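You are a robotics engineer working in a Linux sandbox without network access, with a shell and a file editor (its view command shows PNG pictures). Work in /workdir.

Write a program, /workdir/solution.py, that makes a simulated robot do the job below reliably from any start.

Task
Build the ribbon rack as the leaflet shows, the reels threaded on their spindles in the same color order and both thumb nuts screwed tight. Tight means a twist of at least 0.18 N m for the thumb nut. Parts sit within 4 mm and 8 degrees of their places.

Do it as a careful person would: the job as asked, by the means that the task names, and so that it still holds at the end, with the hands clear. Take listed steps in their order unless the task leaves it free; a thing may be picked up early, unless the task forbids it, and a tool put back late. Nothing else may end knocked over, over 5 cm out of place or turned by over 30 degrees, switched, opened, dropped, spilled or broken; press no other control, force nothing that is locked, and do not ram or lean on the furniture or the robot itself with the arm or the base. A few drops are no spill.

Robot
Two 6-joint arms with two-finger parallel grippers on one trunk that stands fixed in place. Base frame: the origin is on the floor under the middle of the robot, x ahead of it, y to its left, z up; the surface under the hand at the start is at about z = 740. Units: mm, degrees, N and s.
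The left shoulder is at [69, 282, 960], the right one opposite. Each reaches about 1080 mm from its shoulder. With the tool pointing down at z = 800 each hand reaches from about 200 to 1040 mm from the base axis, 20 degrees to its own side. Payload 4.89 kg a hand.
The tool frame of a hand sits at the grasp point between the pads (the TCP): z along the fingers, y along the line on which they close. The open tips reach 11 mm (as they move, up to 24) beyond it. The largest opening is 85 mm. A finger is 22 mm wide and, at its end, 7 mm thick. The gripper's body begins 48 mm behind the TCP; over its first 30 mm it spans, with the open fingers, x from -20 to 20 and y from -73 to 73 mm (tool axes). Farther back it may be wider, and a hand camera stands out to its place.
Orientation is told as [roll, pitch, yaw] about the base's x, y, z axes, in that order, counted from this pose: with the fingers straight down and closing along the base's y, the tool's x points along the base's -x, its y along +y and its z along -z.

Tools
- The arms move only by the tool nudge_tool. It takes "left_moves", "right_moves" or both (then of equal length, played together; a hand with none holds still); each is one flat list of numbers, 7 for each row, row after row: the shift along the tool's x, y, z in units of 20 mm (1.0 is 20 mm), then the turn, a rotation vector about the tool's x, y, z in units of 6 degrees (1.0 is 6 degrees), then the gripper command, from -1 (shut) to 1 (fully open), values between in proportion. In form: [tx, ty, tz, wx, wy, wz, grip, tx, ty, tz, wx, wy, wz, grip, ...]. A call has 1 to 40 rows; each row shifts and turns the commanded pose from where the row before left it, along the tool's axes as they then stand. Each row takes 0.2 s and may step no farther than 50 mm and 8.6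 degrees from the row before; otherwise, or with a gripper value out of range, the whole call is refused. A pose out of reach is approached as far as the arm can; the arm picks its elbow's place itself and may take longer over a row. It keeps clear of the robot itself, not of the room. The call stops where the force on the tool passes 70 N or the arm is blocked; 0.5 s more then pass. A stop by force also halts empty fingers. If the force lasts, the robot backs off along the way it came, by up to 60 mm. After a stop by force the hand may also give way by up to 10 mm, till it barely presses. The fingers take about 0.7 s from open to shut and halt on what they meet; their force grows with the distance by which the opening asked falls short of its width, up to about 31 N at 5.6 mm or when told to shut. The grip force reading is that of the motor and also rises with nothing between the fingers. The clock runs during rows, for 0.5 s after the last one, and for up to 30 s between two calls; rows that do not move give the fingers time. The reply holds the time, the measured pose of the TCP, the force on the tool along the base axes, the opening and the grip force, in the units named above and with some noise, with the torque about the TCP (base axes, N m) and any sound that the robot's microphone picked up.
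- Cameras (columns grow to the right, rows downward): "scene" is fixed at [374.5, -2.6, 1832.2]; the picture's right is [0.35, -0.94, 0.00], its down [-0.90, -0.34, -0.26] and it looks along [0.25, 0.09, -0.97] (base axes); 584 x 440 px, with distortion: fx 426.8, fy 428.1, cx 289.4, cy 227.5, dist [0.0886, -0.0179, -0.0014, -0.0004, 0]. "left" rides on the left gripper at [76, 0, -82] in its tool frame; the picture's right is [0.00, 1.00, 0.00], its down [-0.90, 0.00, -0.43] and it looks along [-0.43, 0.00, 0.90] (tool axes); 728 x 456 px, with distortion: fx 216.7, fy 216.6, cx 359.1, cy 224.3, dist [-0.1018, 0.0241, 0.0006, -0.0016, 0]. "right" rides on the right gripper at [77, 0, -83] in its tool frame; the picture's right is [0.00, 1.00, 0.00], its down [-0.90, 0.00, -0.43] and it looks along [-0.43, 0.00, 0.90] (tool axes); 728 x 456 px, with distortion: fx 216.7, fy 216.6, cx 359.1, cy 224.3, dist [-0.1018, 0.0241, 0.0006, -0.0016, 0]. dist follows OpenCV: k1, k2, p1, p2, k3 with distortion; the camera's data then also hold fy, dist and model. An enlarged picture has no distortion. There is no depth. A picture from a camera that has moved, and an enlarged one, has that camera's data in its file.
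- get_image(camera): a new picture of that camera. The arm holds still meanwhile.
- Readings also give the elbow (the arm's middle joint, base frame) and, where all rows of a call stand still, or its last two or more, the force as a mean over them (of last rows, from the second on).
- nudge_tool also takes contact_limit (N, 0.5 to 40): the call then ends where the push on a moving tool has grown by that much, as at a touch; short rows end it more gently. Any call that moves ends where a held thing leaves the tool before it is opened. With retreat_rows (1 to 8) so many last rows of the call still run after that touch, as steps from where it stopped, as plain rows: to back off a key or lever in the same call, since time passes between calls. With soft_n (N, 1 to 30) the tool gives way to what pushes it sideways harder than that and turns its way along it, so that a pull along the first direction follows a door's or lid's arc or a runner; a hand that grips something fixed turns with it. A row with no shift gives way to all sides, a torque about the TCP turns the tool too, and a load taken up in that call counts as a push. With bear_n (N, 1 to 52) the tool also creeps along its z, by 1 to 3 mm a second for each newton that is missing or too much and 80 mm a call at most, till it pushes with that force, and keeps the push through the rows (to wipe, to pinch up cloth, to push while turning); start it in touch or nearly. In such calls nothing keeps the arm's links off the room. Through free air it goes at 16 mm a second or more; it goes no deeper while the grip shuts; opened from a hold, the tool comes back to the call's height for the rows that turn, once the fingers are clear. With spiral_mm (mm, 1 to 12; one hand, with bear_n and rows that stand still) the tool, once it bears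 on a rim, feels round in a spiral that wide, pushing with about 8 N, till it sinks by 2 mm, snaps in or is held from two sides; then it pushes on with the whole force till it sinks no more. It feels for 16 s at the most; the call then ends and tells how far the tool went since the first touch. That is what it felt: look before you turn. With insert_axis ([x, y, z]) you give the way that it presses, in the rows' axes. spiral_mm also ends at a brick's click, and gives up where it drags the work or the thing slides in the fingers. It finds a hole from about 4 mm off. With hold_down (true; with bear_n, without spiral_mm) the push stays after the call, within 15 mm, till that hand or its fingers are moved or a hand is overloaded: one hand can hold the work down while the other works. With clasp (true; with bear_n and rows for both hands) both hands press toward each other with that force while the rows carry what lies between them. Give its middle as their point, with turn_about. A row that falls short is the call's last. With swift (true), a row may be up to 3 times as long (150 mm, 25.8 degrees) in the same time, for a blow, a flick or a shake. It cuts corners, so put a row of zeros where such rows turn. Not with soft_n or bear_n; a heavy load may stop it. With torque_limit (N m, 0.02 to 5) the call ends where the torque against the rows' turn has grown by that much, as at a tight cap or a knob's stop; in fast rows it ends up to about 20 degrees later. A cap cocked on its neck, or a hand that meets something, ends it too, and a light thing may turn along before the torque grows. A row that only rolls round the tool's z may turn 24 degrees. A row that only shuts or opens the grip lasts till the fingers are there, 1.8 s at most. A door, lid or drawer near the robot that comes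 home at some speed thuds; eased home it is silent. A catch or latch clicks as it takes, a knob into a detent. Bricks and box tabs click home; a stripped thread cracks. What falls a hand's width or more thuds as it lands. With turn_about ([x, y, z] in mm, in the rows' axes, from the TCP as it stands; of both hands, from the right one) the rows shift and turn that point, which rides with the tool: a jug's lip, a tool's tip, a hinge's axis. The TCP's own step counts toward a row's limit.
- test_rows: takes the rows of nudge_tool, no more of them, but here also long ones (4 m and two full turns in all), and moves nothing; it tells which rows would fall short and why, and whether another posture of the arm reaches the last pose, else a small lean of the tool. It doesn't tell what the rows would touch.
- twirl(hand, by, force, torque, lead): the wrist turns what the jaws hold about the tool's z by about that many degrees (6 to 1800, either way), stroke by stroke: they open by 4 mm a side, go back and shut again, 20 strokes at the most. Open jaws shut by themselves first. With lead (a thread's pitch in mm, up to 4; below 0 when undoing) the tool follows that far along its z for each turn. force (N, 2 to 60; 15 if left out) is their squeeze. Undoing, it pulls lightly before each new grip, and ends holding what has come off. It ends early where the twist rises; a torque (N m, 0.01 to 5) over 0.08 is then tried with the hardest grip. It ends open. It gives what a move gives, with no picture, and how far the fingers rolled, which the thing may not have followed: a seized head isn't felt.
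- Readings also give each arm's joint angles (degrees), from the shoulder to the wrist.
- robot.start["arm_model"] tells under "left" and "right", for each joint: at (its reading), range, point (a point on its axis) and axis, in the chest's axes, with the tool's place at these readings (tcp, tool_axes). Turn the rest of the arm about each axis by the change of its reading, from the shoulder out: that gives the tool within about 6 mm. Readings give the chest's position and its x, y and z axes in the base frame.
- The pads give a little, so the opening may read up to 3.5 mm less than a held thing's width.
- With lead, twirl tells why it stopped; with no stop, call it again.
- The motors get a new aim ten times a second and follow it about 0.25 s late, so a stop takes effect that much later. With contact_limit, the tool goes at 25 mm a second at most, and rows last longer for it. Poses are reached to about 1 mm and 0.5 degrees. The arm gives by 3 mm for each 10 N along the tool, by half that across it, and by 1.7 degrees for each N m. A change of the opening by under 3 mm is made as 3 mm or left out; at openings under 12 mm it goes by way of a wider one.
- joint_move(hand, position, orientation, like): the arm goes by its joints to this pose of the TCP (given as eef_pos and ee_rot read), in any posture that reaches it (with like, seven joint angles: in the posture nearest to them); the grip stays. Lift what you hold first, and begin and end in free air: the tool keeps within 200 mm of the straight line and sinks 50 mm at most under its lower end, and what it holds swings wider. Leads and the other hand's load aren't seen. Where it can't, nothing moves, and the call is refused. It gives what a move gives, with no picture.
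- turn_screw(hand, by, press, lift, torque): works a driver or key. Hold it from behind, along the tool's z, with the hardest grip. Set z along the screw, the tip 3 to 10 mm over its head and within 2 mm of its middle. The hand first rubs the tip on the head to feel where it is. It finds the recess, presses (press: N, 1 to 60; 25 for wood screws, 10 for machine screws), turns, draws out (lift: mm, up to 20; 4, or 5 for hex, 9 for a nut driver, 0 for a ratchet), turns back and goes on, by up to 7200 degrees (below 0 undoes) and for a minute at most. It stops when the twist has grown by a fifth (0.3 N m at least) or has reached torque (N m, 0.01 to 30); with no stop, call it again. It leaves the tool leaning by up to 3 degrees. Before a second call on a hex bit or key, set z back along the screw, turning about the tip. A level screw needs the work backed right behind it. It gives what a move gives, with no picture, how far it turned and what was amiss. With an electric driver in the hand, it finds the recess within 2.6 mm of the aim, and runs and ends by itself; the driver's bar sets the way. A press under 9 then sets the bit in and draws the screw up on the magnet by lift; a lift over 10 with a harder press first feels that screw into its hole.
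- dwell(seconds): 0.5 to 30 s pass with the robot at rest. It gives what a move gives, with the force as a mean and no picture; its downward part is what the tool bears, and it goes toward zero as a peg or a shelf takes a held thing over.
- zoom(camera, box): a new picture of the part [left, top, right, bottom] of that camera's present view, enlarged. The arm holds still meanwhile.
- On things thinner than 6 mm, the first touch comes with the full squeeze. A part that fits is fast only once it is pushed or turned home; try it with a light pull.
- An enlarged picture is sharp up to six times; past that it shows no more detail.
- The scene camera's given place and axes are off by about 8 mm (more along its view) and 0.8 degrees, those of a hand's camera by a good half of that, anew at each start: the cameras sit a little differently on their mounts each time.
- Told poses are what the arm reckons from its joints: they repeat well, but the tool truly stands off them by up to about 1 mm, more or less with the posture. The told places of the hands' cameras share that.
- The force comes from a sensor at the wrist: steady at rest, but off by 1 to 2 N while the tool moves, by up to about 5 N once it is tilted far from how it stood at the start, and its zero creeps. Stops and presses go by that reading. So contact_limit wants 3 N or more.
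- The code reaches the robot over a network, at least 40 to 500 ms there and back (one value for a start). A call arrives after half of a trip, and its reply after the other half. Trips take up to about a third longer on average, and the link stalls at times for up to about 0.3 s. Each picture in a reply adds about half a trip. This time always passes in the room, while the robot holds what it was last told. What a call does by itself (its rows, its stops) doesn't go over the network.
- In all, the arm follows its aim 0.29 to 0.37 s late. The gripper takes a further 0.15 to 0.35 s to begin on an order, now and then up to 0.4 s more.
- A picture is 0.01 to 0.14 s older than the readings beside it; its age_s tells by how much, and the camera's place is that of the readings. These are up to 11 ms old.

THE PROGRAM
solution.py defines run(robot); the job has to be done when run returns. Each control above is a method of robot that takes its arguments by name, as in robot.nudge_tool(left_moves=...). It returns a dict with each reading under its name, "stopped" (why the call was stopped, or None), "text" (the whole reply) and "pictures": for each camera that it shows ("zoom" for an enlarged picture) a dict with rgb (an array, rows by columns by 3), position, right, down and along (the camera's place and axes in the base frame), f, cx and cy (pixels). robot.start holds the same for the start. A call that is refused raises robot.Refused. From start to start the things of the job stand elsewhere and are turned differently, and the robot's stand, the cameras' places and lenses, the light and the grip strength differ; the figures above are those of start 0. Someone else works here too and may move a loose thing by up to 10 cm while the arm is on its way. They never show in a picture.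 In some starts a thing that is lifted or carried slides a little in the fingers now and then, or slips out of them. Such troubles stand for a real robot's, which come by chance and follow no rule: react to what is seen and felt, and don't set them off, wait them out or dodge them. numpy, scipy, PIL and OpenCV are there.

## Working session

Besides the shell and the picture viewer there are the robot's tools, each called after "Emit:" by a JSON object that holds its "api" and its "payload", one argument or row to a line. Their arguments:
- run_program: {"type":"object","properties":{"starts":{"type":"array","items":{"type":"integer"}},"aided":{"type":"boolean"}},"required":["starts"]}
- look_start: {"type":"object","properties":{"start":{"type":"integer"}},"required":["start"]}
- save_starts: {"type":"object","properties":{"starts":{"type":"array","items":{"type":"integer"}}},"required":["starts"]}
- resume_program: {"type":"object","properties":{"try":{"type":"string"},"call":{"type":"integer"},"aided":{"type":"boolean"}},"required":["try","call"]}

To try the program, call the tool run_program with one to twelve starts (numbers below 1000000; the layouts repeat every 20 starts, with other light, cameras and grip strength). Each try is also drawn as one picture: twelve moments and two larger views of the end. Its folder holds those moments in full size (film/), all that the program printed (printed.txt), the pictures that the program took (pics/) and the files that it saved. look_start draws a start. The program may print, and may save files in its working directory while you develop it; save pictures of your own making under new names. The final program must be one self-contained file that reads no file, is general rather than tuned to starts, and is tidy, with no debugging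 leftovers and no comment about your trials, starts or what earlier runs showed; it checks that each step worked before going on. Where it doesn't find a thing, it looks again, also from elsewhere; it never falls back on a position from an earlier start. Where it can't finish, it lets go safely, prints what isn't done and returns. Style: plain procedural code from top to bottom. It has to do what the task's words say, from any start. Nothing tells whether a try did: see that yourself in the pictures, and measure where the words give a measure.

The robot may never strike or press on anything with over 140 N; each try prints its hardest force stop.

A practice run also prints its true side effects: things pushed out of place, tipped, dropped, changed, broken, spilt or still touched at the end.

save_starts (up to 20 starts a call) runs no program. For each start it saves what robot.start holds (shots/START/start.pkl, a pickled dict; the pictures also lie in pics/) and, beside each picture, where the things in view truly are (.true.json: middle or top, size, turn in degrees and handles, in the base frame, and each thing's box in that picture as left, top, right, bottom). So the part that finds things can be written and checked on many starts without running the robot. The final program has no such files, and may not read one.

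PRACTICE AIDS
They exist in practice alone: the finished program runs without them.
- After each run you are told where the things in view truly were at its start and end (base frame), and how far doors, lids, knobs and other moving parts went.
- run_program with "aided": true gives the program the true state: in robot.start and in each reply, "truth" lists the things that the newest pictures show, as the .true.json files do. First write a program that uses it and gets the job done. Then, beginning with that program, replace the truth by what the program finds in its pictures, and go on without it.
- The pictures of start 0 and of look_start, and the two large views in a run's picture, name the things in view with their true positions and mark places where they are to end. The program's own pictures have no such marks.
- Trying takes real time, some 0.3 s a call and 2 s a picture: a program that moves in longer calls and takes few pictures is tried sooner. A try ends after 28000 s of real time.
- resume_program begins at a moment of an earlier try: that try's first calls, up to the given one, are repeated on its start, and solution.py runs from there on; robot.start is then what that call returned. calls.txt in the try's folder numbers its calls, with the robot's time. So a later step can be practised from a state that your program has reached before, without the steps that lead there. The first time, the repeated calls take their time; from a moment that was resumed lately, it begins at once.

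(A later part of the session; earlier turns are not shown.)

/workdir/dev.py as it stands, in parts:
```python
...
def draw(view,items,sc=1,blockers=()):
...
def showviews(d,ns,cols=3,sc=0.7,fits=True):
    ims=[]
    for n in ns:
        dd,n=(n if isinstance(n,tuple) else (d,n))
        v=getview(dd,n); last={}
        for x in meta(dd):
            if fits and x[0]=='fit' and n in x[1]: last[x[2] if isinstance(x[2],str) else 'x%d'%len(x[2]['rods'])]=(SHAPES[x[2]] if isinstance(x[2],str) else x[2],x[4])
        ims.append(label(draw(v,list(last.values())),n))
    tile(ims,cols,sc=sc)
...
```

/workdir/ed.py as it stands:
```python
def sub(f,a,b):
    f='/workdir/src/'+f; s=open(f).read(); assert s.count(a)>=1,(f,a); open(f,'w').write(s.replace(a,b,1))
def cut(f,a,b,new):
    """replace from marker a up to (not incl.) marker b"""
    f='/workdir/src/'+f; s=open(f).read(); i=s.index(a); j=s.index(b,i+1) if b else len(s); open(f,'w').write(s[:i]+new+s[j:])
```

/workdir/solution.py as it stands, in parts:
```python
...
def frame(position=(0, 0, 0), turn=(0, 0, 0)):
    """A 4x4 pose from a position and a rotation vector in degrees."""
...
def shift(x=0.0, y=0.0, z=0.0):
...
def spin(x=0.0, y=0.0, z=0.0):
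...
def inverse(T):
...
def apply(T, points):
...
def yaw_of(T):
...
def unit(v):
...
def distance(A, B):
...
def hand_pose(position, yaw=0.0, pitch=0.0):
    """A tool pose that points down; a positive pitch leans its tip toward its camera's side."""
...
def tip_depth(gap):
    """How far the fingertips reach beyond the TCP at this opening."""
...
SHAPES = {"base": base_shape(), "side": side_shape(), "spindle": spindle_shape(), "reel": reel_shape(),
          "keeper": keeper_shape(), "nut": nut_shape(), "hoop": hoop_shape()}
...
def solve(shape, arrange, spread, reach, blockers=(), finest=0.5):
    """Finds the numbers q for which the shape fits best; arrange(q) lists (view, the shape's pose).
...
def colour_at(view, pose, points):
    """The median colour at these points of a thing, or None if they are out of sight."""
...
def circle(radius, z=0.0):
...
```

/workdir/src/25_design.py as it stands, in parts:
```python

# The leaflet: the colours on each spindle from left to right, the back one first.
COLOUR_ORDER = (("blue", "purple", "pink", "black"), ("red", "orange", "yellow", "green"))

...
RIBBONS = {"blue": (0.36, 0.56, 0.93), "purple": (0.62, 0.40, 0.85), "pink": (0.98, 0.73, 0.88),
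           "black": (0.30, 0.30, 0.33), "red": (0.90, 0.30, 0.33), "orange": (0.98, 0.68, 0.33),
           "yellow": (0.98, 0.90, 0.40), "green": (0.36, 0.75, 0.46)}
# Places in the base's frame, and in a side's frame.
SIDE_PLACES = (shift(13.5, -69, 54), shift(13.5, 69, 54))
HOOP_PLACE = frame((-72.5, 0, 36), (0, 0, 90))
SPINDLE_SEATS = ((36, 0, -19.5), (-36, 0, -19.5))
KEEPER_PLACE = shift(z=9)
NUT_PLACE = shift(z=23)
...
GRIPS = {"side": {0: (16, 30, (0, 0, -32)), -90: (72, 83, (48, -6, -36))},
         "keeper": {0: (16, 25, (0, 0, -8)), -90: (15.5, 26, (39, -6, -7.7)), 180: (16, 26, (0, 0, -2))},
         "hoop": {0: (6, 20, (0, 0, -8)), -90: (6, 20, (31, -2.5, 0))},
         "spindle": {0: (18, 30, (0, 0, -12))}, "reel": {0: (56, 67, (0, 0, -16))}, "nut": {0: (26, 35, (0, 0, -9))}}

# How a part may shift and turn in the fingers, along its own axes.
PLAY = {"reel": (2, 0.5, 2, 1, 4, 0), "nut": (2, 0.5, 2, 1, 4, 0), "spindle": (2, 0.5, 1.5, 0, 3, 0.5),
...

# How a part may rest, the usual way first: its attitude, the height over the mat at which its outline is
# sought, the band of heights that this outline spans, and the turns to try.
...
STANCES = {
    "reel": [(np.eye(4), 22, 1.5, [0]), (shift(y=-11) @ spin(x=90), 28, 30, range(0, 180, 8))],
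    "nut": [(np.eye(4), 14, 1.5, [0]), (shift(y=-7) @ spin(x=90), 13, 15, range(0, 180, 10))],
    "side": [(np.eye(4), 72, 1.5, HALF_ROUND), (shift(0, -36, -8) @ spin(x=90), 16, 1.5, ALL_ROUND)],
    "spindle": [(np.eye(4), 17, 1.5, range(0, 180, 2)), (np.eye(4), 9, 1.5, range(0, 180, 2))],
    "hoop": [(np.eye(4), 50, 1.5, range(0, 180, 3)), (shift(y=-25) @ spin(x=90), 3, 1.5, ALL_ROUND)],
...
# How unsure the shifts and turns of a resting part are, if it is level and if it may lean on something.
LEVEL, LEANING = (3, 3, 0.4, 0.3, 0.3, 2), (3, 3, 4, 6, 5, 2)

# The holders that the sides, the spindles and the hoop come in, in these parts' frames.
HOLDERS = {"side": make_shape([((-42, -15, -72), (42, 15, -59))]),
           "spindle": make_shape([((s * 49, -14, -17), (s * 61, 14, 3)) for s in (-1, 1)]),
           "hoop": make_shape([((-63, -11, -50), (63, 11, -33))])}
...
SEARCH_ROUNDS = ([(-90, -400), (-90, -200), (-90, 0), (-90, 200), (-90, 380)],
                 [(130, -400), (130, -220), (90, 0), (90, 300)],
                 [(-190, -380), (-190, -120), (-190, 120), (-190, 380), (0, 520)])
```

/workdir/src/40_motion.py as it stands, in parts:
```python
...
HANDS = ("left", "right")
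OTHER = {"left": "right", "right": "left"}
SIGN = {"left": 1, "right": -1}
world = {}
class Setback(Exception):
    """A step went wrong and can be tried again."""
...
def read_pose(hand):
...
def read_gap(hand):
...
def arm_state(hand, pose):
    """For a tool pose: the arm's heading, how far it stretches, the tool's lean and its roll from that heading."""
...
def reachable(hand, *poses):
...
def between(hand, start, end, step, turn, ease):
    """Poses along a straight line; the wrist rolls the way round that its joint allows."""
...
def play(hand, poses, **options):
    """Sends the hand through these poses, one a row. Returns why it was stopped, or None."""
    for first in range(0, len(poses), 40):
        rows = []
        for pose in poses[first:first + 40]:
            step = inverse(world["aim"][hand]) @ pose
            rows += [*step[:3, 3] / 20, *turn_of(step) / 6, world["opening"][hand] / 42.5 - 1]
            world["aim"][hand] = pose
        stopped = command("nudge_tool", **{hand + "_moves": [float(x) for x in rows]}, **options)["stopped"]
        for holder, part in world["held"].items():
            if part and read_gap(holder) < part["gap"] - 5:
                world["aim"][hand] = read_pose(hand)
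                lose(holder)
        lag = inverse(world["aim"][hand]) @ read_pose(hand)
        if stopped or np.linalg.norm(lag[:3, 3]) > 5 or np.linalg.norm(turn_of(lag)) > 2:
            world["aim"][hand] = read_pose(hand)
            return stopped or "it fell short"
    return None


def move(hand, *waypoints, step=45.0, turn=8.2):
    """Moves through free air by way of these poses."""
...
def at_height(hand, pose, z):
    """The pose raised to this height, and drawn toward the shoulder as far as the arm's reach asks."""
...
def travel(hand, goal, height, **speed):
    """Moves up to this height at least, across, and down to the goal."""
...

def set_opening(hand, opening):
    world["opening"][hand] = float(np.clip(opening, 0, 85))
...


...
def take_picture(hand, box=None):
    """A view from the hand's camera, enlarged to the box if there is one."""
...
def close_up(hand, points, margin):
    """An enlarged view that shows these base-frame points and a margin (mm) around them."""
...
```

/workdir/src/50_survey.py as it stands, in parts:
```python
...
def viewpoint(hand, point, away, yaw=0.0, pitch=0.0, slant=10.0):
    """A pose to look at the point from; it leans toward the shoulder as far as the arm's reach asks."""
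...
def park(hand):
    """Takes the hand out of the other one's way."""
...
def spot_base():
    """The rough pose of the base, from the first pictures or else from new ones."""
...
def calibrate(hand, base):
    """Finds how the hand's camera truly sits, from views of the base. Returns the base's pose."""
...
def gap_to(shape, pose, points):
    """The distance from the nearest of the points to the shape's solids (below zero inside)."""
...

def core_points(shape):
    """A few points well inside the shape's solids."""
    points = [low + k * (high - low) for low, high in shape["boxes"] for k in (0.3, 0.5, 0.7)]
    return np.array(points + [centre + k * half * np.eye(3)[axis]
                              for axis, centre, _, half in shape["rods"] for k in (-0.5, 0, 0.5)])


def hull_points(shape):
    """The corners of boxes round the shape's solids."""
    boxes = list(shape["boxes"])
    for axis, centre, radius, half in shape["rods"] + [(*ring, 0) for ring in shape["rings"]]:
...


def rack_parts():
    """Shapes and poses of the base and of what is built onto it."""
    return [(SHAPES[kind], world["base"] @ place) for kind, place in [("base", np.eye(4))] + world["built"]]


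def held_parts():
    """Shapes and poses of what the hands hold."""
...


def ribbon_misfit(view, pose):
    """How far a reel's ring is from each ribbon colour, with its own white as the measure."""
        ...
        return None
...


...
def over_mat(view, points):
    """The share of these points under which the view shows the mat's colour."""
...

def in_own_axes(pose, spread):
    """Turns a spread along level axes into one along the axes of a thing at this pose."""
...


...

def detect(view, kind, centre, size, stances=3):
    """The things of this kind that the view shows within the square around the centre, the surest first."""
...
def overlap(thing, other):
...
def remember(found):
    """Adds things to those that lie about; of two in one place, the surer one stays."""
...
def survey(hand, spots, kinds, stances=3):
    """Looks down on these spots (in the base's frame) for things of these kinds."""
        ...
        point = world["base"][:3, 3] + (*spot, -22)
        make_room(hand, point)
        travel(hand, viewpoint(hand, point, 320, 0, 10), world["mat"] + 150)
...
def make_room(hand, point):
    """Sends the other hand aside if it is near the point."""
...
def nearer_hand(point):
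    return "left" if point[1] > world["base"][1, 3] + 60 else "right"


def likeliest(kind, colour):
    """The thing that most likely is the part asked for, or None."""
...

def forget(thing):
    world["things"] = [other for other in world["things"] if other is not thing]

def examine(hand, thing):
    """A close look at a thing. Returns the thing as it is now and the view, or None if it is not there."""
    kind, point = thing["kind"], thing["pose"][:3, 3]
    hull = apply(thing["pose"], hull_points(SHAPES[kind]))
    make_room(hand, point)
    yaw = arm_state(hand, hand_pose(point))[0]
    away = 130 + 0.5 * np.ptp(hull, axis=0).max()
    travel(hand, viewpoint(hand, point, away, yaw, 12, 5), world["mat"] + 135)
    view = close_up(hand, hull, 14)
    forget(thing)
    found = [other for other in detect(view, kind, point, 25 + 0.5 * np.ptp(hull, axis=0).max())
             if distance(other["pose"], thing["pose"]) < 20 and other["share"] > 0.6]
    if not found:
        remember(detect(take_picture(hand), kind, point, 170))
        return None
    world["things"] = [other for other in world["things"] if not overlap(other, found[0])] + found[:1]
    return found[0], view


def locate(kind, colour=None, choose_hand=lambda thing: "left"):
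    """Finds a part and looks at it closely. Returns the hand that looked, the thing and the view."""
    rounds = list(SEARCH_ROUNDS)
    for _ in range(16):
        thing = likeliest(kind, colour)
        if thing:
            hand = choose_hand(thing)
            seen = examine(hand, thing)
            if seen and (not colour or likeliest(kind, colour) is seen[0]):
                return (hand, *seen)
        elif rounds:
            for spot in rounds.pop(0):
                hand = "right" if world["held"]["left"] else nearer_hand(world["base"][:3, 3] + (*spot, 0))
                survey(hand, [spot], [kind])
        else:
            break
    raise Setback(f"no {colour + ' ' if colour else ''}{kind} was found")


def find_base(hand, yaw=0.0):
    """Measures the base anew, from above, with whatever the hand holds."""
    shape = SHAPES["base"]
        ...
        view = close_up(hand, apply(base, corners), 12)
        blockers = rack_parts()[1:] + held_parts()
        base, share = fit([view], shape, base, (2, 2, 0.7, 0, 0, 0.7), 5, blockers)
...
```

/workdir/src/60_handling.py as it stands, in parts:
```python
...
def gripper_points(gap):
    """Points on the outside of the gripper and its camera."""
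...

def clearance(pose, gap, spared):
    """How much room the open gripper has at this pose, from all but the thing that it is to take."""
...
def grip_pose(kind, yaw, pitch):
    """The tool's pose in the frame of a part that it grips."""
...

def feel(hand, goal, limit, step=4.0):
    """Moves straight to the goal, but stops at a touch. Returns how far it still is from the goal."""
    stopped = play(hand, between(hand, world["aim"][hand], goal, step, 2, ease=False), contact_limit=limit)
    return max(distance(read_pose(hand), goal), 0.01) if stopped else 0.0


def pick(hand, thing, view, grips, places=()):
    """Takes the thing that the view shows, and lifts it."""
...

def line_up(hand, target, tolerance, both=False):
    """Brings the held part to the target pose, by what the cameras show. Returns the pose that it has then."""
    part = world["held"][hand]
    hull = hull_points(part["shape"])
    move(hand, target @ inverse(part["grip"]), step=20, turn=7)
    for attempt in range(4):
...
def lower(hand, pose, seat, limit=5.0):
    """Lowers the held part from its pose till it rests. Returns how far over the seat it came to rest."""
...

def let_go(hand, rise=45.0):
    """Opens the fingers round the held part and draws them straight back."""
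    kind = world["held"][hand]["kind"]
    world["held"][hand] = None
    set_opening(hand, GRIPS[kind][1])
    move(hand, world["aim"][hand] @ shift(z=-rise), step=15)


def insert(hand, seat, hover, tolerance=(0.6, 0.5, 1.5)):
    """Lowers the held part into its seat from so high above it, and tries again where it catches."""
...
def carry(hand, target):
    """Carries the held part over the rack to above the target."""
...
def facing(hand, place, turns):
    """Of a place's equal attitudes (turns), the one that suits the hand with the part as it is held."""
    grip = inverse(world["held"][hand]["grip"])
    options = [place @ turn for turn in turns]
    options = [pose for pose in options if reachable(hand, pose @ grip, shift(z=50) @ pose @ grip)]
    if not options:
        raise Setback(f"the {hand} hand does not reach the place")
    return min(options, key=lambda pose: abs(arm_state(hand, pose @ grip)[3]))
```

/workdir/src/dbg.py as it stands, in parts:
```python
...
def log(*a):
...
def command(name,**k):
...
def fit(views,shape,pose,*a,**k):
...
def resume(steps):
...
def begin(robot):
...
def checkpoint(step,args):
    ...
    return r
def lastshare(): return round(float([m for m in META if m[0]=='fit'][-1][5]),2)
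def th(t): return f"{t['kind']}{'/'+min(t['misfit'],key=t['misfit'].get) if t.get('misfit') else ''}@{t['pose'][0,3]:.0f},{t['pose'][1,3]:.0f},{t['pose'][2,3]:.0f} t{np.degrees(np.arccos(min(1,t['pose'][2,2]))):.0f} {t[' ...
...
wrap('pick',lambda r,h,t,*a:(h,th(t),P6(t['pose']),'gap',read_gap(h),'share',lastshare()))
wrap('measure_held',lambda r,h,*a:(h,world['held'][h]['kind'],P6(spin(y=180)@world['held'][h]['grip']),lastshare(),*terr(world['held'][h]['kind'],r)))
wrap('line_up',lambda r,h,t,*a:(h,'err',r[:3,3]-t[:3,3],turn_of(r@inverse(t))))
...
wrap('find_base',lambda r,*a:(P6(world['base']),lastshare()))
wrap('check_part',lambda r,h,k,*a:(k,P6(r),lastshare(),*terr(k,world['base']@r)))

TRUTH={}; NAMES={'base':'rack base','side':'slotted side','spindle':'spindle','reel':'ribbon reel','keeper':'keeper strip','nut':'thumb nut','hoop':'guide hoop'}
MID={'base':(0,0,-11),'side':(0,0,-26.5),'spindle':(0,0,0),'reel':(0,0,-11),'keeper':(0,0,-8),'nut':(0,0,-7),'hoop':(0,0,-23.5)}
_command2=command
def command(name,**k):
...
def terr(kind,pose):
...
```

```bash
cd /workdir && python3 - <<'E'
from ed import *
cut('25_design.py','# How a part may shift','# How a part may rest','')
sub('25_design.py','''LEVEL, LEANING = (3, 3, 0.4, 0.3, 0.3, 2), (3, 3, 4, 6, 5, 2)
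''','''LEVEL, LEANING = (3, 3, 0.4, 0.3, 0.3, 2), (3, 3, 4, 6, 5, 2)
''')
cut('50_survey.py','def core_points','def hull_points','''def core_points(shape):
    """A few points well inside the shape's solids."""
    points = [low + k * (high - low) for low, high in shape["boxes"] for k in (0.3, 0.5, 0.7)]
    for axis, centre, radius, half in shape["rods"]:
        size = np.where(np.arange(3) == axis, half, radius)
        points += [centre + 0.6 * size * way for way in np.vstack([np.eye(3), -np.eye(3)])]
    return np.array(points)


''')
cut('50_survey.py','def in_own_axes','def detect','''def in_own_axes(attitude, spread):
    """Turns a spread along some axes into one along the axes of a thing that has this attitude among them."""
    return np.sqrt(np.square(np.reshape(spread, (2, 3))) @ attitude[:3, :3] ** 2).ravel()


def settle(view, shape, pose, blockers):
    """Fits a shape that rests on the mat, on the table beside it or on something else, level or leaning."""
    hull = apply(pose, hull_points(shape)) - pose[:3, 3]
    on_mat = over_mat(view, pose[:3, 3] + hull + 9 * unit(hull * [1, 1, 0])) > 0.8
    sight = unit(pose[:3, 3] - view["pose"][:3, 3])
    trials = [(0, LEVEL, 0)] + [(8, LEVEL, 0.02), (4, LEANING, 0.07)] * (not on_mat)
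    best = (0, None, 0, None)
    for sink, spread, doubt in trials + [(-3, LEANING, 0.1), (-12, LEANING, 0.1)]:
        if best[0] < (0.86 if sink > 0 or view["f"] > 300 else 0.7) - doubt:
            spread = in_own_axes(spin(z=-yaw_of(pose)) @ pose, spread)
            fitted, share = fit([view], shape, frame(sight * sink / -sight[2]) @ pose, spread, 4, blockers)
            best = max(best, (share - doubt, fitted, share, spread), key=lambda trial: trial[0])
    return best[1:]


''')
cut('50_survey.py','def likeliest','def forget','''def on_rim(thing):
    return thing["kind"] in ("reel", "nut") and thing["pose"][2, 2] < 0.6


def likeliest(kind, colour):
    """The thing that most likely is the part asked for, or None."""
    things = [thing for thing in world["things"] if thing["kind"] == kind]
    if colour:
        lying = [thing for thing in things if thing["misfit"]]
        wanted = [name for name in RIBBONS if name not in world["threaded"]]
        costs = np.array([[thing["misfit"][name] - thing["score"] for name in wanted] for thing in lying])
        pairs = zip(*linear_sum_assignment(costs.reshape(len(lying), len(wanted))))
        things = [lying[i] for i, j in pairs if wanted[j] == colour and lying[i]["misfit"][colour]
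                  < min(lying[i]["misfit"][name] for name in wanted) + 0.15] or list(filter(on_rim, things))
    return max(things, key=lambda thing: thing["score"], default=None)


''')
cut('50_survey.py','def examine','def find_base','''def examine(hand, thing):
    """A close look at a thing. Returns the thing as it is now and the view, or None if it is not there."""
    kind = thing["kind"]
    hull = apply(thing["pose"], hull_points(SHAPES[kind]))
    point, size = np.append(hull.mean(0)[:2], hull[:, 2].max()), np.ptp(hull, axis=0).max()
    make_room(hand, point)
    yaw = arm_state(hand, hand_pose(point))[0]
    travel(hand, viewpoint(hand, point, 130 + 0.5 * size, yaw, 12, 5), world["mat"] + 135)
    view = close_up(hand, hull, 14)
    forget(thing)
    found = [other for other in detect(view, kind, point, 25 + 0.5 * size)
             if distance(other["pose"], thing["pose"]) < 20 and other["share"] > 0.7]
    if not found:
        remember(detect(take_picture(hand), kind, point, 150))
        return None
    world["things"] = [other for other in world["things"] if not overlap(other, found[0])] + found[:1]
    return found[0], view


def room_at(points, spared):
    """The distance from these points to the nearest thing but the spared one."""
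    parts = [(SHAPES[thing["kind"]], thing["pose"]) for thing in world["things"]
             if thing is not spared and thing["score"] > 0.65] + world["holders"] + rack_parts()
    return min([gap_to(*part, points) for part in parts if np.linalg.norm(part[1][:3, 3] - points[0]) < 300], default=99)


def tip_over(hand, thing):
    """Lays a reel or a nut that stands on its rim down on its face, toward the side with more room."""
    hull = hull_points(SHAPES[thing["kind"]])
    radius, middle = hull[:, 0].max(), apply(thing["pose"], hull.mean(0))
    ways = [s * unit(thing["pose"][:3, 2] * [1, 1, 0]) for s in (1, -1)]
    way = max(ways, key=lambda way: min(room_at(middle + np.outer([1.5 * radius, -25], way), thing), 25)
              - 0.1 * abs(middle[0] + 30 * way[0] - world["base"][0, 3]))
    poses = [hand_pose(middle + (0, 0, 0.6 * radius + tip_depth(0)), yaw_of(thing["pose"]) + yaw) for yaw in (0, 180)]
    pose = min(poses, key=lambda pose: abs(arm_state(hand, pose)[3]))
    before = frame(-(0.3 * radius + 15) * way) @ pose
    world["opening"][hand] = 0
    travel(hand, shift(z=25) @ before, world["mat"] + 135)
    if not feel(hand, before, 5):
        feel(hand, frame(0.4 * radius * way) @ pose, 8)
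    move(hand, shift(z=60) @ world["aim"][hand], step=20)
    world["opening"][hand] = 85
    thing["pose"] = frame(np.append((middle + 1.4 * radius * way)[:2], world["mat"] + np.ptp(hull[:, 2])))


def locate(kind, colour=None, choose_hand=nearer_hand):
    """Finds a part and looks at it closely. Returns the hand that looked, the thing and the view."""
    rounds = list(SEARCH_ROUNDS)
    for _ in range(20):
        thing = likeliest(kind, colour)
        if thing:
            hand = choose_hand(thing["pose"][:3, 3])
            seen = examine(hand, thing)
            if seen and on_rim(seen[0]):
                tip_over(hand, seen[0])
            elif seen and (not colour or likeliest(kind, colour) is seen[0]):
                return (hand, *seen)
        elif rounds:
            for spot in rounds.pop(0):
                hand = "right" if world["held"]["left"] else nearer_hand(world["base"][:3, 3] + (*spot, 0))
                survey(hand, [spot], [kind])
        else:
            break
    raise Setback(f"no {colour + ' ' if colour else ''}{kind} was found")


''')
sub('50_survey.py','''    return "left" if point[1] > world["base"][1, 3] + 60 else "right"''','''    return "left" if point[1] > world["base"][1, 3] - 60 else "right"''')
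sub('40_motion.py','''def set_opening''','''def feel(hand, goal, limit, step=4.0):
    """Moves straight to the goal, but stops at a touch. Returns how far it still is from the goal."""
    stopped = play(hand, between(hand, world["aim"][hand], goal, step, 2, ease=False), contact_limit=limit)
    return max(distance(read_pose(hand), goal), 0.01) if stopped else 0.0


def set_opening''')
sub('40_motion.py','if part and read_gap(holder) < part["gap"] - 5:','if part and read_gap(holder) < max(part["gap"] - 5, part["gap"] / 3):')
cut('60_handling.py','def clearance','def line_up','''def grip_pose(kind, roll, yaw, pitch, end=1):
    """The tool's pose in the frame of a part that it grips."""
    width, _, (x, y, z) = GRIPS[kind][roll]
    return frame((end * x, y, z), (roll, 0, 0)) @ hand_pose((0, 0, 0), yaw, pitch) @ shift(z=-tip_depth(width))


def gets_to(hand, places, grip):
    """Whether the hand can bring a part in this grip to one of the places, if there are any."""
    return not places or any(reachable(hand, place @ grip, shift(z=50) @ place @ grip) for place in places)


def choose_grip(hand, thing, view, grips, opening):
    """Of the grips (cost, pose in the thing's frame), a handy one with room for the fingers."""
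    options = []
    for cost, grip in grips:
        pose = thing["pose"] @ grip
        if reachable(hand, pose, shift(z=60) @ pose):
            points = apply(pose, gripper_points(opening))
            cost += abs(arm_state(hand, pose)[3]) / 60 - min(room_at(points, thing), 8)
            if points[:, 2].min() < world["mat"] + 1:
                cost += 8 * over_mat(view, points[points[:, 2] < world["mat"] + 4])
            options.append((cost, grip))
    if not options:
        raise Setback(f"the {thing['kind']} is out of the {hand} hand's reach")
    return min(options, key=lambda option: option[0])[1]


def grasp(hand, thing, roll, grip):
    """Shuts the fingers on a thing, and checks that they hold it."""
    width, opening, _ = GRIPS[thing["kind"]][roll]
    set_opening(hand, 0)
    if not max(width - 4.5, 1.5) < read_gap(hand) < width + 2.5:
        set_opening(hand, opening)
        raise Setback(f"the fingers missed the {thing['kind']}")
    world["held"][hand] = dict(thing, roll=roll, grip=inverse(grip), gap=read_gap(hand), reels={})


def pick(hand, thing, view, grips, roll=0):
    """Takes the thing that the view shows, and lifts it."""
    kind, shape = thing["kind"], SHAPES[thing["kind"]]
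    opening = GRIPS[kind][roll][1]
    grip = choose_grip(hand, thing, view, grips, opening)
    up = (thing["pose"] @ spin(x=roll))[:3, 2]
    hull = apply(thing["pose"], hull_points(shape))
    depth = (hull @ up).max() - apply(thing["pose"], GRIPS[kind][roll][2]) @ up
    world["opening"][hand] = min(opening + 20, 85)
    travel(hand, frame((depth + 24) * up) @ thing["pose"] @ grip, world["mat"] + 135)
    near = close_up(hand, hull, 6)
    blockers = rack_parts() + world["holders"]
    pose, _ = fit([view, near], shape, thing["pose"], thing["spread"], 4, blockers)
    if fit([near], shape, pose, (0.2, 0.2, 0.2, 0, 0, 0), 1.5, blockers)[1] < 0.5:
        raise Setback(f"the {kind} is no longer where it was")
    floor = min(world["mat"], apply(pose, hull_points(shape))[:, 2].min())
    sunk = floor + 0.8 - apply(pose @ grip, gripper_points(GRIPS[kind][roll][0]))[:, 2].min()
    grip = inverse(pose) @ shift(z=max(sunk, 0)) @ pose @ grip
    goal = world["aim"][hand] @ inverse(near["tool"]) @ pose @ grip
    world["opening"][hand] = opening
    move(hand, frame((depth + 8) * up) @ goal)
    short = feel(hand, goal, 6)
    if short > max(0.3 * depth, 2.5):
        raise Setback(f"the fingers met something on the way to the {kind}")
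    if short:
        move(hand, shift(z=1.2) @ world["aim"][hand])
    grasp(hand, dict(thing, pose=pose), roll, inverse(pose) @ read_pose(hand))
    forget(thing)
    if kind in HOLDERS and roll == 0 and pose[2, 3] > world["mat"] + 13:
        world["holders"].append((HOLDERS[kind], pose))
    move(hand, shift(z=30) @ world["aim"][hand], step=12)


def fit_held(views, part, pose, spread, reach, blockers):
    """Fits a held part, and the reels that may slide along it. Returns share, pose, reels and their shares."""
    free = np.flatnonzero(SHAPES[part["kind"]]["free"])

    def unpack(q):
        six = np.zeros(6)
        six[free] = q[:len(free)]
        reels = {colour: x + slid for (colour, x), slid in zip(part["reels"].items(), q[len(free):])}
        return pose @ frame(six[:3], six[3:]), reels

    q, hits = solve(lambda q: [(view, *piece) for view in views for piece in pieces(part["kind"], *unpack(q))],
                    [*spread[free]] + [1.5] * len(part["reels"]), reach, blockers)
    count = 1 + len(part["reels"])
    shares = {colour: np.concatenate(hits[k::count] + [[0.6]]).mean() for k, colour in enumerate(part["reels"], 1)}
    return (np.concatenate(hits).mean(), *unpack(q), shares)


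def measure_held(hand, both=False):
    """Finds how the held part sits in the fingers now, with one camera or both. Returns the part's pose."""
    part = world["held"][hand]
    hull = np.vstack([apply(pose, hull_points(shape)) for shape, pose in held_parts(hand)])
    views = [close_up(camera, hull, 8) for camera in (hand, OTHER[hand])[:1 + both]]
    tool = views[0]["tool"]
    fits = []
    for reach, wide in ((3, 1), (9, 3)):
        play = (2 * wide, 0.5, 2 * wide, 3 if part["kind"] == "hoop" else 0.5, 3.5 * wide, 0.5)
        fits.append(fit_held(views, part, tool @ part["grip"], in_own_axes(part["grip"], play), reach,
                             views[0]["blockers"] + held_parts(OTHER[hand])))
        if fits[-1][0] > 0.8:
            break
    share, pose, reels, part["seen"] = max(fits, key=lambda result: result[0])
    if share < 0.55:
        raise Setback(f"the {part['kind']} cannot be made out in the fingers")
    part.update(grip=inverse(tool) @ pose, reels=reels)
    return pose


''')
sub('60_handling.py','''    hull = hull_points(part["shape"])
    move(hand, target''','''    hull = hull_points(SHAPES[part["kind"]])
    move(hand, target''')
cut('60_handling.py','def let_go','def insert','''def let_go(hand, rise=45.0):
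    """Opens the fingers round the held part and draws them straight back."""
    part, world["held"][hand] = world["held"][hand], None
    set_opening(hand, GRIPS[part["kind"]][part["roll"]][1])
    move(hand, world["aim"][hand] @ shift(z=-rise), step=15)


''')
cut('60_handling.py','    hang = ','    make_room','''    hang = read_pose(hand)[2, 3] - min(apply(pose, hull_points(shape))[:, 2].min() for shape, pose in held_parts(hand))
''')
cut('60_handling.py','    options = [place @ turn for turn in turns]','    if not options:\n        raise Setback(f"the {hand} hand does not','''    options = [place @ turn for turn in turns if gets_to(hand, [place @ turn], grip)]
''')
cut('50_survey.py','def held_parts','def ribbon_misfit','''def pieces(kind, pose, reels):
    """Shapes and poses of a part and of the reels (colour: the x of its middle) that hang on it."""
    return [(SHAPES[kind], pose)] + [(SHAPES["reel"], shift(z=-1.5) @ pose @ shift(x + 11) @ spin(y=90))
                                     for x in reels.values()]


def held_parts(*hands):
    """Shapes and poses of what these hands hold."""
    return [piece for hand, part in world["held"].items() if part and hand in hands
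            for piece in pieces(part["kind"], read_pose(hand) @ part["grip"], part["reels"])]


''')
sub('50_survey.py','rack_parts()[1:] + held_parts()','rack_parts()[1:] + held_parts(hand)')
sub('50_survey.py','''[(SHAPES[kind], world["base"] @ place) for kind, place in [("base", np.eye(4))] + world["built"]]''','''[piece for kind, place, reels in [("base", np.eye(4), {}), *world["built"].values()]
            for piece in pieces(kind, world["base"] @ place, reels)]''')
E
cat > src/70_steps.py <<'E'


# ---------------------------------------------------------------- the leaflet's steps

EITHER_WAY = (np.eye(4), spin(z=180))


def bar_grips(hand, kind, roll, places):
    """Grips across a long part that let the hand bring it to its place, the upright ones at the least cost."""
    grips = [(abs(pitch) / 3, grip_pose(kind, roll, yaw, pitch, end))
             for yaw in (0, 180) for pitch in (0, -8, 8, -16, 16, -24, 24) for end in (1, -1)[:1 + (roll == -90)]]
    return [(cost, grip) for cost, grip in grips if roll or gets_to(hand, places, grip)]


def hand_over(giver, places):
    """Passes a long part to the other hand, which grips it a quarter turn nearer to its top."""
    taker, part = OTHER[giver], world["held"][giver]
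    roll = -90 if part["roll"] == 180 else 0
    options = []
    for yaw in range(0, 360, 20):
        pose = frame(world["base"][:3, 3] + (-120, 0, 175), (0, 0, yaw)) @ spin(x=45 - roll)
        for cost, grip in bar_grips(taker, part["kind"], roll, places):
            tools = {giver: pose @ inverse(part["grip"]), taker: pose @ grip}
            if all(reachable(hand, tool) and SIGN[hand] * tool[1, 2] < -0.45 for hand, tool in tools.items()):
                cost += sum(abs(arm_state(hand, tool)[3]) / 60 + 4 * SIGN[hand] * tool[1, 2] for hand, tool in tools.items())
                options.append((cost, pose, grip))
    if not options:
        raise Setback(f"the {part['kind']} cannot be passed to the {taker} hand")
    _, pose, grip = min(options, key=lambda option: option[0])
    carry(giver, pose)
    world["opening"][taker] = GRIPS[part["kind"]][roll][1] + 8
    travel(taker, pose @ grip @ shift(z=-85), world["mat"] + 200, step=30)
    goal = line_up(giver, pose, 4, both=True) @ grip
    world["way out"][taker] = goal @ shift(z=-75)
    move(taker, goal @ shift(z=-60), step=15)
    if feel(taker, goal, 6) > 3:
        raise Setback(f"the {taker} hand does not get round the {part['kind']}")
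    grasp(taker, part, roll, grip)
    del world["way out"][taker]
    let_go(giver, 90)
    park(giver)
    return taker


def fetch_bar(kind, place):
    """Has a hand hold a long part by its top, in a way that lets it reach the place. Returns the hand."""
    places = [world["base"] @ place @ turn for turn in EITHER_WAY]
    hand = next((hand for hand in HANDS if world["held"][hand]), None)
    if not hand:
        hand, thing, view = locate(kind)
        if thing["pose"][2, 1] < -0.7:
            thing["pose"] = thing["pose"] @ spin(z=180)
        roll = min(GRIPS[kind], key=lambda roll: -(thing["pose"] @ spin(x=roll))[2, 2])
        pick(hand, thing, view, bar_grips(hand, kind, roll, places), roll)
    while world["held"][hand]["roll"]:
        hand = hand_over(hand, places)
    return hand


def check_part(hand, name, spread):
    """Looks at a part in the rack from two sides, and notes how it sits. Returns its pose in the base's frame."""
    kind, place, reels = world["built"].pop(name)
    pose = world["base"] @ place
    part = {"kind": kind, "reels": reels}
    hull = np.vstack([apply(where, hull_points(shape)) for shape, where in pieces(kind, pose, reels)])
    outward = np.sign(place[1, 3]) if abs(place[1, 3]) > 20 else 0
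    views = []
    for pitch, across in ((5, 50 * outward), (-20, -25 * outward)):
        point = pose[:3, 3] + across * world["base"][:3, 1]
        look = viewpoint(hand, point, 175, yaw_of(world["base"]), pitch, 0 if world["held"][hand] else 8)
        travel(hand, look, world["mat"] + 145, step=30)
        views.append(close_up(hand, hull, 8))
    share, pose, reels, _ = fit_held(views, part, pose, np.array(spread), 4, rack_parts() + held_parts(hand))
    world["built"][name] = (kind, inverse(world["base"]) @ pose if share > 0.6 else place, reels)
    if share < 0.6:
        raise Setback(f"the {name} is not seen in its place")
    return world["built"][name][1]


def fit_side(side):
    place = SIDE_PLACES[side]
    hand = fetch_bar("side", place)
    find_base(hand)
    seat = facing(hand, world["base"] @ place, EITHER_WAY)
    carry(hand, shift(z=36) @ seat)
    insert(hand, seat, 22)
    let_go(hand, 60)
    world["built"][f"{side} side"] = ("side", place, {})
    check_part(hand, f"{side} side", (1, 0.6, 2, 1, 1, 0.5))


def square_up(part):
    """Turns a round part's frame so that its x lies along the fingers' pads."""
    part["grip"] = part["grip"] @ spin(z=yaw_of(inverse(part["grip"]) @ spin(y=180)))


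def thread_reel(colour, end, outer):
    """Threads a reel onto this end (1 or -1) of the spindle in the left hand."""
    spindle = world["held"]["left"]
    if not world["held"]["right"]:
        _, thing, view = locate("reel", colour, lambda point: "right")
        pick("right", thing, view, [((15 - pitch) / 8, grip_pose("reel", 0, yaw, pitch))
                                    for yaw in range(0, 360, 15) for pitch in (15, 7, 0, -10)])
        square_up(world["held"]["right"])
    reel = world["held"]["right"]
    pitch = np.degrees(np.arcsin(-inverse(reel["grip"])[0, 2]))
    station = frame(world["base"][:3, 3] + (-110, 50, 173 - 4 * pitch), (0, 0, 60))
    level = station @ spin(z=0 if end < 0 else 180)
    outward = spin(y=-90)
    lookout = station @ outward @ shift(50 - 1.5 * pitch, -85, 155) @ inverse(reel["grip"])
    travel("right", lookout, lookout[2, 3] - 30, step=35)
    axis = line_up("left", level, 3, both=True) @ inverse(level) @ station @ outward
    move("right", axis @ shift(z=125) @ inverse(reel["grip"]), step=20)
    now = measure_held("right")
    bias = world["aim"]["right"] @ reel["grip"] @ inverse(now)
    goals = [bias @ axis @ shift(z=z) @ inverse(reel["grip"]) for z in (113, 95, 63 if outer else 43, 55)]
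    world["way out"]["right"] = goals[0]
    move("right", goals[0], step=10)
    if feel("right", goals[1], 6, 2) or feel("right", goals[2], 7, 4) > 1.5:
        raise Setback(f"the {colour} reel does not go onto the spindle")
    if outer and feel("right", goals[3], 4, 1.3) > 5.5:
        raise Setback(f"the {colour} reel does not go home")
    world["held"]["right"] = None
    world["threaded"].append(colour)
    spindle["reels"] = {name: x if x * end < 0 else end * 25 for name, x in spindle["reels"].items()}
    spindle["reels"][colour] = end * (47 if outer else 32)
    set_opening("right", 72)
    move("right", shift(z=0) @ axis @ shift(z=125) @ inverse(reel["grip"]), lookout, step=25)
    del world["way out"]["right"]
    measure_held("left", both=True)
    move("right", hand_pose(lookout[:3, 3] + (0, -60, 0)))


def fit_spindle(row):
    left_outer, left_inner, right_inner, right_outer = COLOUR_ORDER[row]
    if not world["held"]["left"]:
        _, thing, view = locate("spindle", None, lambda point: "left")
        pick("left", thing, view, [(0, grip_pose("spindle", 0, yaw, 0)) for yaw in (0, 180)])
        square_up(world["held"]["left"])
        carry("left", frame(world["base"][:3, 3] + (-110, 250, 113)))
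    for colour, end, outer in ((left_inner, 1, False), (left_outer, 1, True),
                               (right_inner, -1, False), (right_outer, -1, True)):
        if colour not in world["threaded"]:
            thread_reel(colour, end, outer)
    find_base("left", 90)
    spindle = world["held"]["left"]
    left, right = (apply(world["base"] @ world["built"][f"{side} side"][1], SPINDLE_SEATS[row]) for side in HANDS)
    place = frame((left + right) / 2, (0, 0, np.degrees(np.arctan2(*(left - right)[1::-1]))))
    place = place @ shift(-(max(spindle["reels"].values()) + min(spindle["reels"].values())) / 2)
    seat = next((place @ spin(x=lean) for lean in range(0, -40, -4)
                 if gets_to("left", [shift(z=12) @ place @ spin(x=lean)], inverse(spindle["grip"]))), place)
    carry("left", shift(z=62) @ seat)
    insert("left", seat, 54, (0.7, 0.9, 2.5))
    let_go("left", 70)
    world["built"][f"{row} spindle"] = ("spindle", inverse(world["base"]) @ place, spindle["reels"])
    check_part("left", f"{row} spindle", (1.5, 1, 2, 0, 1, 0.5))


def fit_keeper(side):
    hand = fetch_bar("keeper", SIDE_PLACES[side] @ KEEPER_PLACE)
    find_base(hand)
    place = check_part(hand, f"{side} side", (1, 0.6, 1, 1, 0.5, 0.5)) @ KEEPER_PLACE
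    seat = facing(hand, world["base"] @ place, EITHER_WAY)
    carry(hand, shift(z=32) @ seat)
    insert(hand, seat, 23)
    let_go(hand)
    world["built"][f"{side} keeper"] = ("keeper", place, {})
    check_part(hand, f"{side} keeper", (1, 1, 2, 2, 2, 1))


def fit_nut(side):
    stud = hand_pose(apply(world["base"] @ SIDE_PLACES[side] @ NUT_PLACE, (0, 0, 60)))

    def nut_hand(point):
        return min(HANDS, key=lambda hand: max(arm_state(hand, pose)[1] for pose in (stud, hand_pose(point))))

    hand = next((hand for hand in HANDS if world["held"][hand]), None)
    if not hand:
        hand, thing, view = locate("nut", None, nut_hand)
        pick(hand, thing, view, [(0, grip_pose("nut", 0, yaw, 0)) for yaw in range(0, 360, 15)])
        square_up(world["held"][hand])
    find_base(hand)
    place = check_part(hand, f"{side} keeper", (1, 0.6, 1, 1, 0.5, 0.5)) @ inverse(KEEPER_PLACE) @ NUT_PLACE
    seat = frame((world["base"] @ place)[:3, 3])
    carry(hand, shift(z=26) @ seat)
    pose = line_up(hand, shift(z=15) @ seat, (0.4, 0.4, 1.5))
    high = lower(hand, pose, shift(z=6) @ seat, 3)
    world["held"][hand] = None
    for _ in range(4):
        reply = command("twirl", hand=hand, by=1800, torque=0.25, lead=1.0)
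        if "twist" in reply["text"]:
            break
    world["aim"][hand] = read_pose(hand)
    world["opening"][hand] = read_gap(hand)
    move(hand, shift(z=45) @ world["aim"][hand], step=15)
    world["built"][f"{side} nut"] = ("nut", place, {})
    check_part(hand, f"{side} nut", (1, 1, 3, 2, 2, 0))


def fit_hoop():
    hand = fetch_bar("hoop", HOOP_PLACE)
    find_base(hand)
    seat = facing(hand, world["base"] @ HOOP_PLACE, EITHER_WAY)
    carry(hand, shift(z=34) @ seat)
    insert(hand, seat, 22)
    let_go(hand)
    world["built"]["hoop"] = ("hoop", HOOP_PLACE, {})
    check_part(hand, "hoop", (1, 1, 3, 3, 2, 1))


def prepare():
    """Finds the base, calibrates both cameras on it and surveys the table."""
    base = spot_base()
    for hand in ("right", "left"):
        park(OTHER[hand])
        world["base"] = base = calibrate(hand, base)
        world["mat"] = base[2, 3] - 22
        colour = colour_at(take_picture(hand), base, np.vstack([circle(150, -22), circle(135, -22)]))
        world["mat colour"][hand] = np.log(colour + 5)
        spots = [spot for spot in SEARCH_ROUNDS[0] if (spot[1] > 0) == (hand == "left")]
        survey(hand, spots[::-1] if hand == "right" else spots, STANCES, stances=1)
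E
cat > src/90_run.py <<'E'


def back_off():
    """Takes both hands up, clear of the things."""
    for hand in ("right", "left"):
        world["aim"][hand] = read_pose(hand)
        if not world["held"][hand]:
            set_opening(hand, max(read_gap(hand), 30))
        if hand in world["way out"]:
            move(hand, world["way out"].pop(hand), step=10)
        if world["aim"][hand][2, 3] < world["mat"] + 130:
            move(hand, at_height(hand, world["aim"][hand], world["mat"] + 135), step=15)


def run(robot):
    begin(robot)
    world.update({"mat": 748.0, "mat colour": {}, "things": [], "holders": [], "built": {}, "threaded": [],
                  "held": {hand: None for hand in HANDS}, "way out": {}})
    steps = [(prepare,), (fit_side, "right"), (fit_side, "left"), (fit_spindle, "back"), (fit_spindle, "front"),
             (fit_keeper, "right"), (fit_keeper, "left"), (fit_nut, "right"), (fit_nut, "left"), (fit_hoop,)]
    steps = resume(steps)
    for step, *arguments in steps:
        checkpoint(step, arguments)
        for attempt in range(5):
            try:
                step(*arguments)
                break
            except Setback as setback:
                log("SETBACK", setback)
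                back_off()
        else:
            return
    for hand in HANDS:
        park(hand)
E
python3 - <<'E'
from ed import *
sub('25_design.py','''# The leaflet: the colours on each spindle from left to right, the back one first.
COLOUR_ORDER = (("blue", "purple", "pink", "black"), ("red", "orange", "yellow", "green"))''','''# The leaflet: the colours on each spindle from left to right.
COLOUR_ORDER = {"back": ("blue", "purple", "pink", "black"), "front": ("red", "orange", "yellow", "green")}''')
sub('25_design.py','SIDE_PLACES = (shift(13.5, -69, 54), shift(13.5, 69, 54))','SIDE_PLACES = {"left": shift(13.5, 69, 54), "right": shift(13.5, -69, 54)}')
sub('25_design.py','SPINDLE_SEATS = ((36, 0, -19.5), (-36, 0, -19.5))','SPINDLE_SEATS = {"back": (36, 0, -19.5), "front": (-36, 0, -19.5)}')
sub('70_steps.py','shift(z=0) @ axis','axis')
sub('dbg.py',"def lastshare():","""_fit_held=fit_held
def fit_held(views,part,pose,*a):
    r=_fit_held(views,part,pose,*a)
    META.append(('fit',[v['n'] for v in views],part['kind'],pose,r[1],r[0],a[:2],r[2]))
    return r
def lastshare():""")
sub('dbg.py',"lastshare(),*terr(world['held'][h]['kind'],r)))","lastshare(),*terr(world['held'][h]['kind'],r),*[f\"{c[:3]}{x:.1f}/{world['held'][h]['seen'][c]:.1f}\" for c,x in world['held'][h]['reels'].items()]))")
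sub('dbg.py',"*terr(k,world['base']@r))","*terr(k.split()[-1],world['base']@r),*[f'{x:.1f}' for x in world['built'][k][2].values()])")
sub('dbg.py',"'keeper':(0,0,-8)","'keeper':(0,0,-7.75)")
E
python3 - <<'E'
s=open('/workdir/dev.py').read()
s=s.replace("""last[x[2] if isinstance(x[2],str) else 'x%d'%len(x[2]['rods'])]=(SHAPES[x[2]] if isinstance(x[2],str) else x[2],x[4])""","""last[x[2]]=max(last.get(x[2],(0,)),(x[5],pieces(x[2],x[4],x[7] if len(x)>7 else {})),key=lambda t:t[0])""").replace("draw(v,list(last.values()))","draw(v,[p for l in last.values() if l[0] for p in l[1]])")
open('/workdir/dev.py','w').write(s)
E
./build.sh; python3 -m pyflakes solution.py 2>&1 | head
```

```text
python3.13: No module named pyflakes
```

Emit:
{"api": "run_program", "payload": {
  "starts": [3],
  "aided": true
}}

```text
start 3: the program ran to its end; ended at 380 s after 193 calls; force stops 0; side effects: ribbon spindle is still touched; picture: runs/014_start3/film.png
truly, at the start (base frame, mm): rack base middle [785.0, -100.0, 759.0], turned -90.0 degrees; slotted side middle [825.0, 55.0, 793.0], turned -90.0 degrees; keeper strip middle [563.0, 238.0, 748.0], turned 8.0 degrees; slotted side middle [825.0, 115.0, 793.0], turned -90.0 degrees; keeper strip middle [720.0, 94.0, 756.0], turned -154.0 degrees; spindle middle [815.0, 236.0, 765.0], turned 90.0 degrees; ribbon reel middle [973.0, -362.0, 751.0], turned -146.0 degrees; ribbon reel middle [616.0, -70.0, 759.0], turned -24.0 degrees; ribbon reel middle [749.0, -371.0, 759.0], turned 31.0 degrees; ribbon reel middle [871.0, -251.0, 759.0], turned 104.0 degrees; spindle middle [815.0, 286.0, 765.0], turned 90.0 degrees; ribbon reel middle [574.0, -407.0, 757.0], turned -71.0 degrees; ribbon reel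 middle [670.0, -523.0, 759.0], turned 122.0 degrees; ribbon reel middle [746.0, -244.0, 759.0], turned 12.0 degrees; ribbon reel middle [799.0, -539.0, 757.0], turned 101.0 degrees; guide hoop middle [635.0, 85.0, 774.0], turned -90.0 degrees
truly, at the end (base frame, mm): rack base middle [785.0, -100.0, 759.0], turned -90.0 degrees; slotted side middle [798.0, -169.0, 797.0], turned -90.0 degrees; keeper strip middle [563.0, 238.0, 748.0], turned 8.0 degrees; slotted side middle [798.0, -31.0, 797.0], turned -90.0 degrees; keeper strip middle [720.0, 94.0, 756.0], turned -154.0 degrees; spindle middle [675.0, -50.0, 881.0], turned 150.0 degrees; ribbon reel middle [973.0, -362.0, 751.0], turned -146.0 degrees; ribbon reel middle [616.0, -70.0, 759.0], turned -24.0 degrees; ribbon reel middle [749.0, -371.0, 759.0], turned 31.0 degrees; ribbon reel middle [871.0, -251.0, 759.0], turned 104.0 degrees; spindle middle [815.0, 286.0, 765.0], turned 90.0 degrees; ribbon reel middle [659.0, -78.0, 880.0], turned 150.0 degrees; ribbon reel middle [799.0, -539.0, 757.0], turned 101.0 degrees; guide hoop middle [635.0, 85.0, 774.0], turned -90.0 degrees; thumb nut middle [657.0, -211.0, 755.0], turned 124.0 degrees; thumb nut middle [650.0, -306.0, 755.0], turned 79.0 degrees
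```

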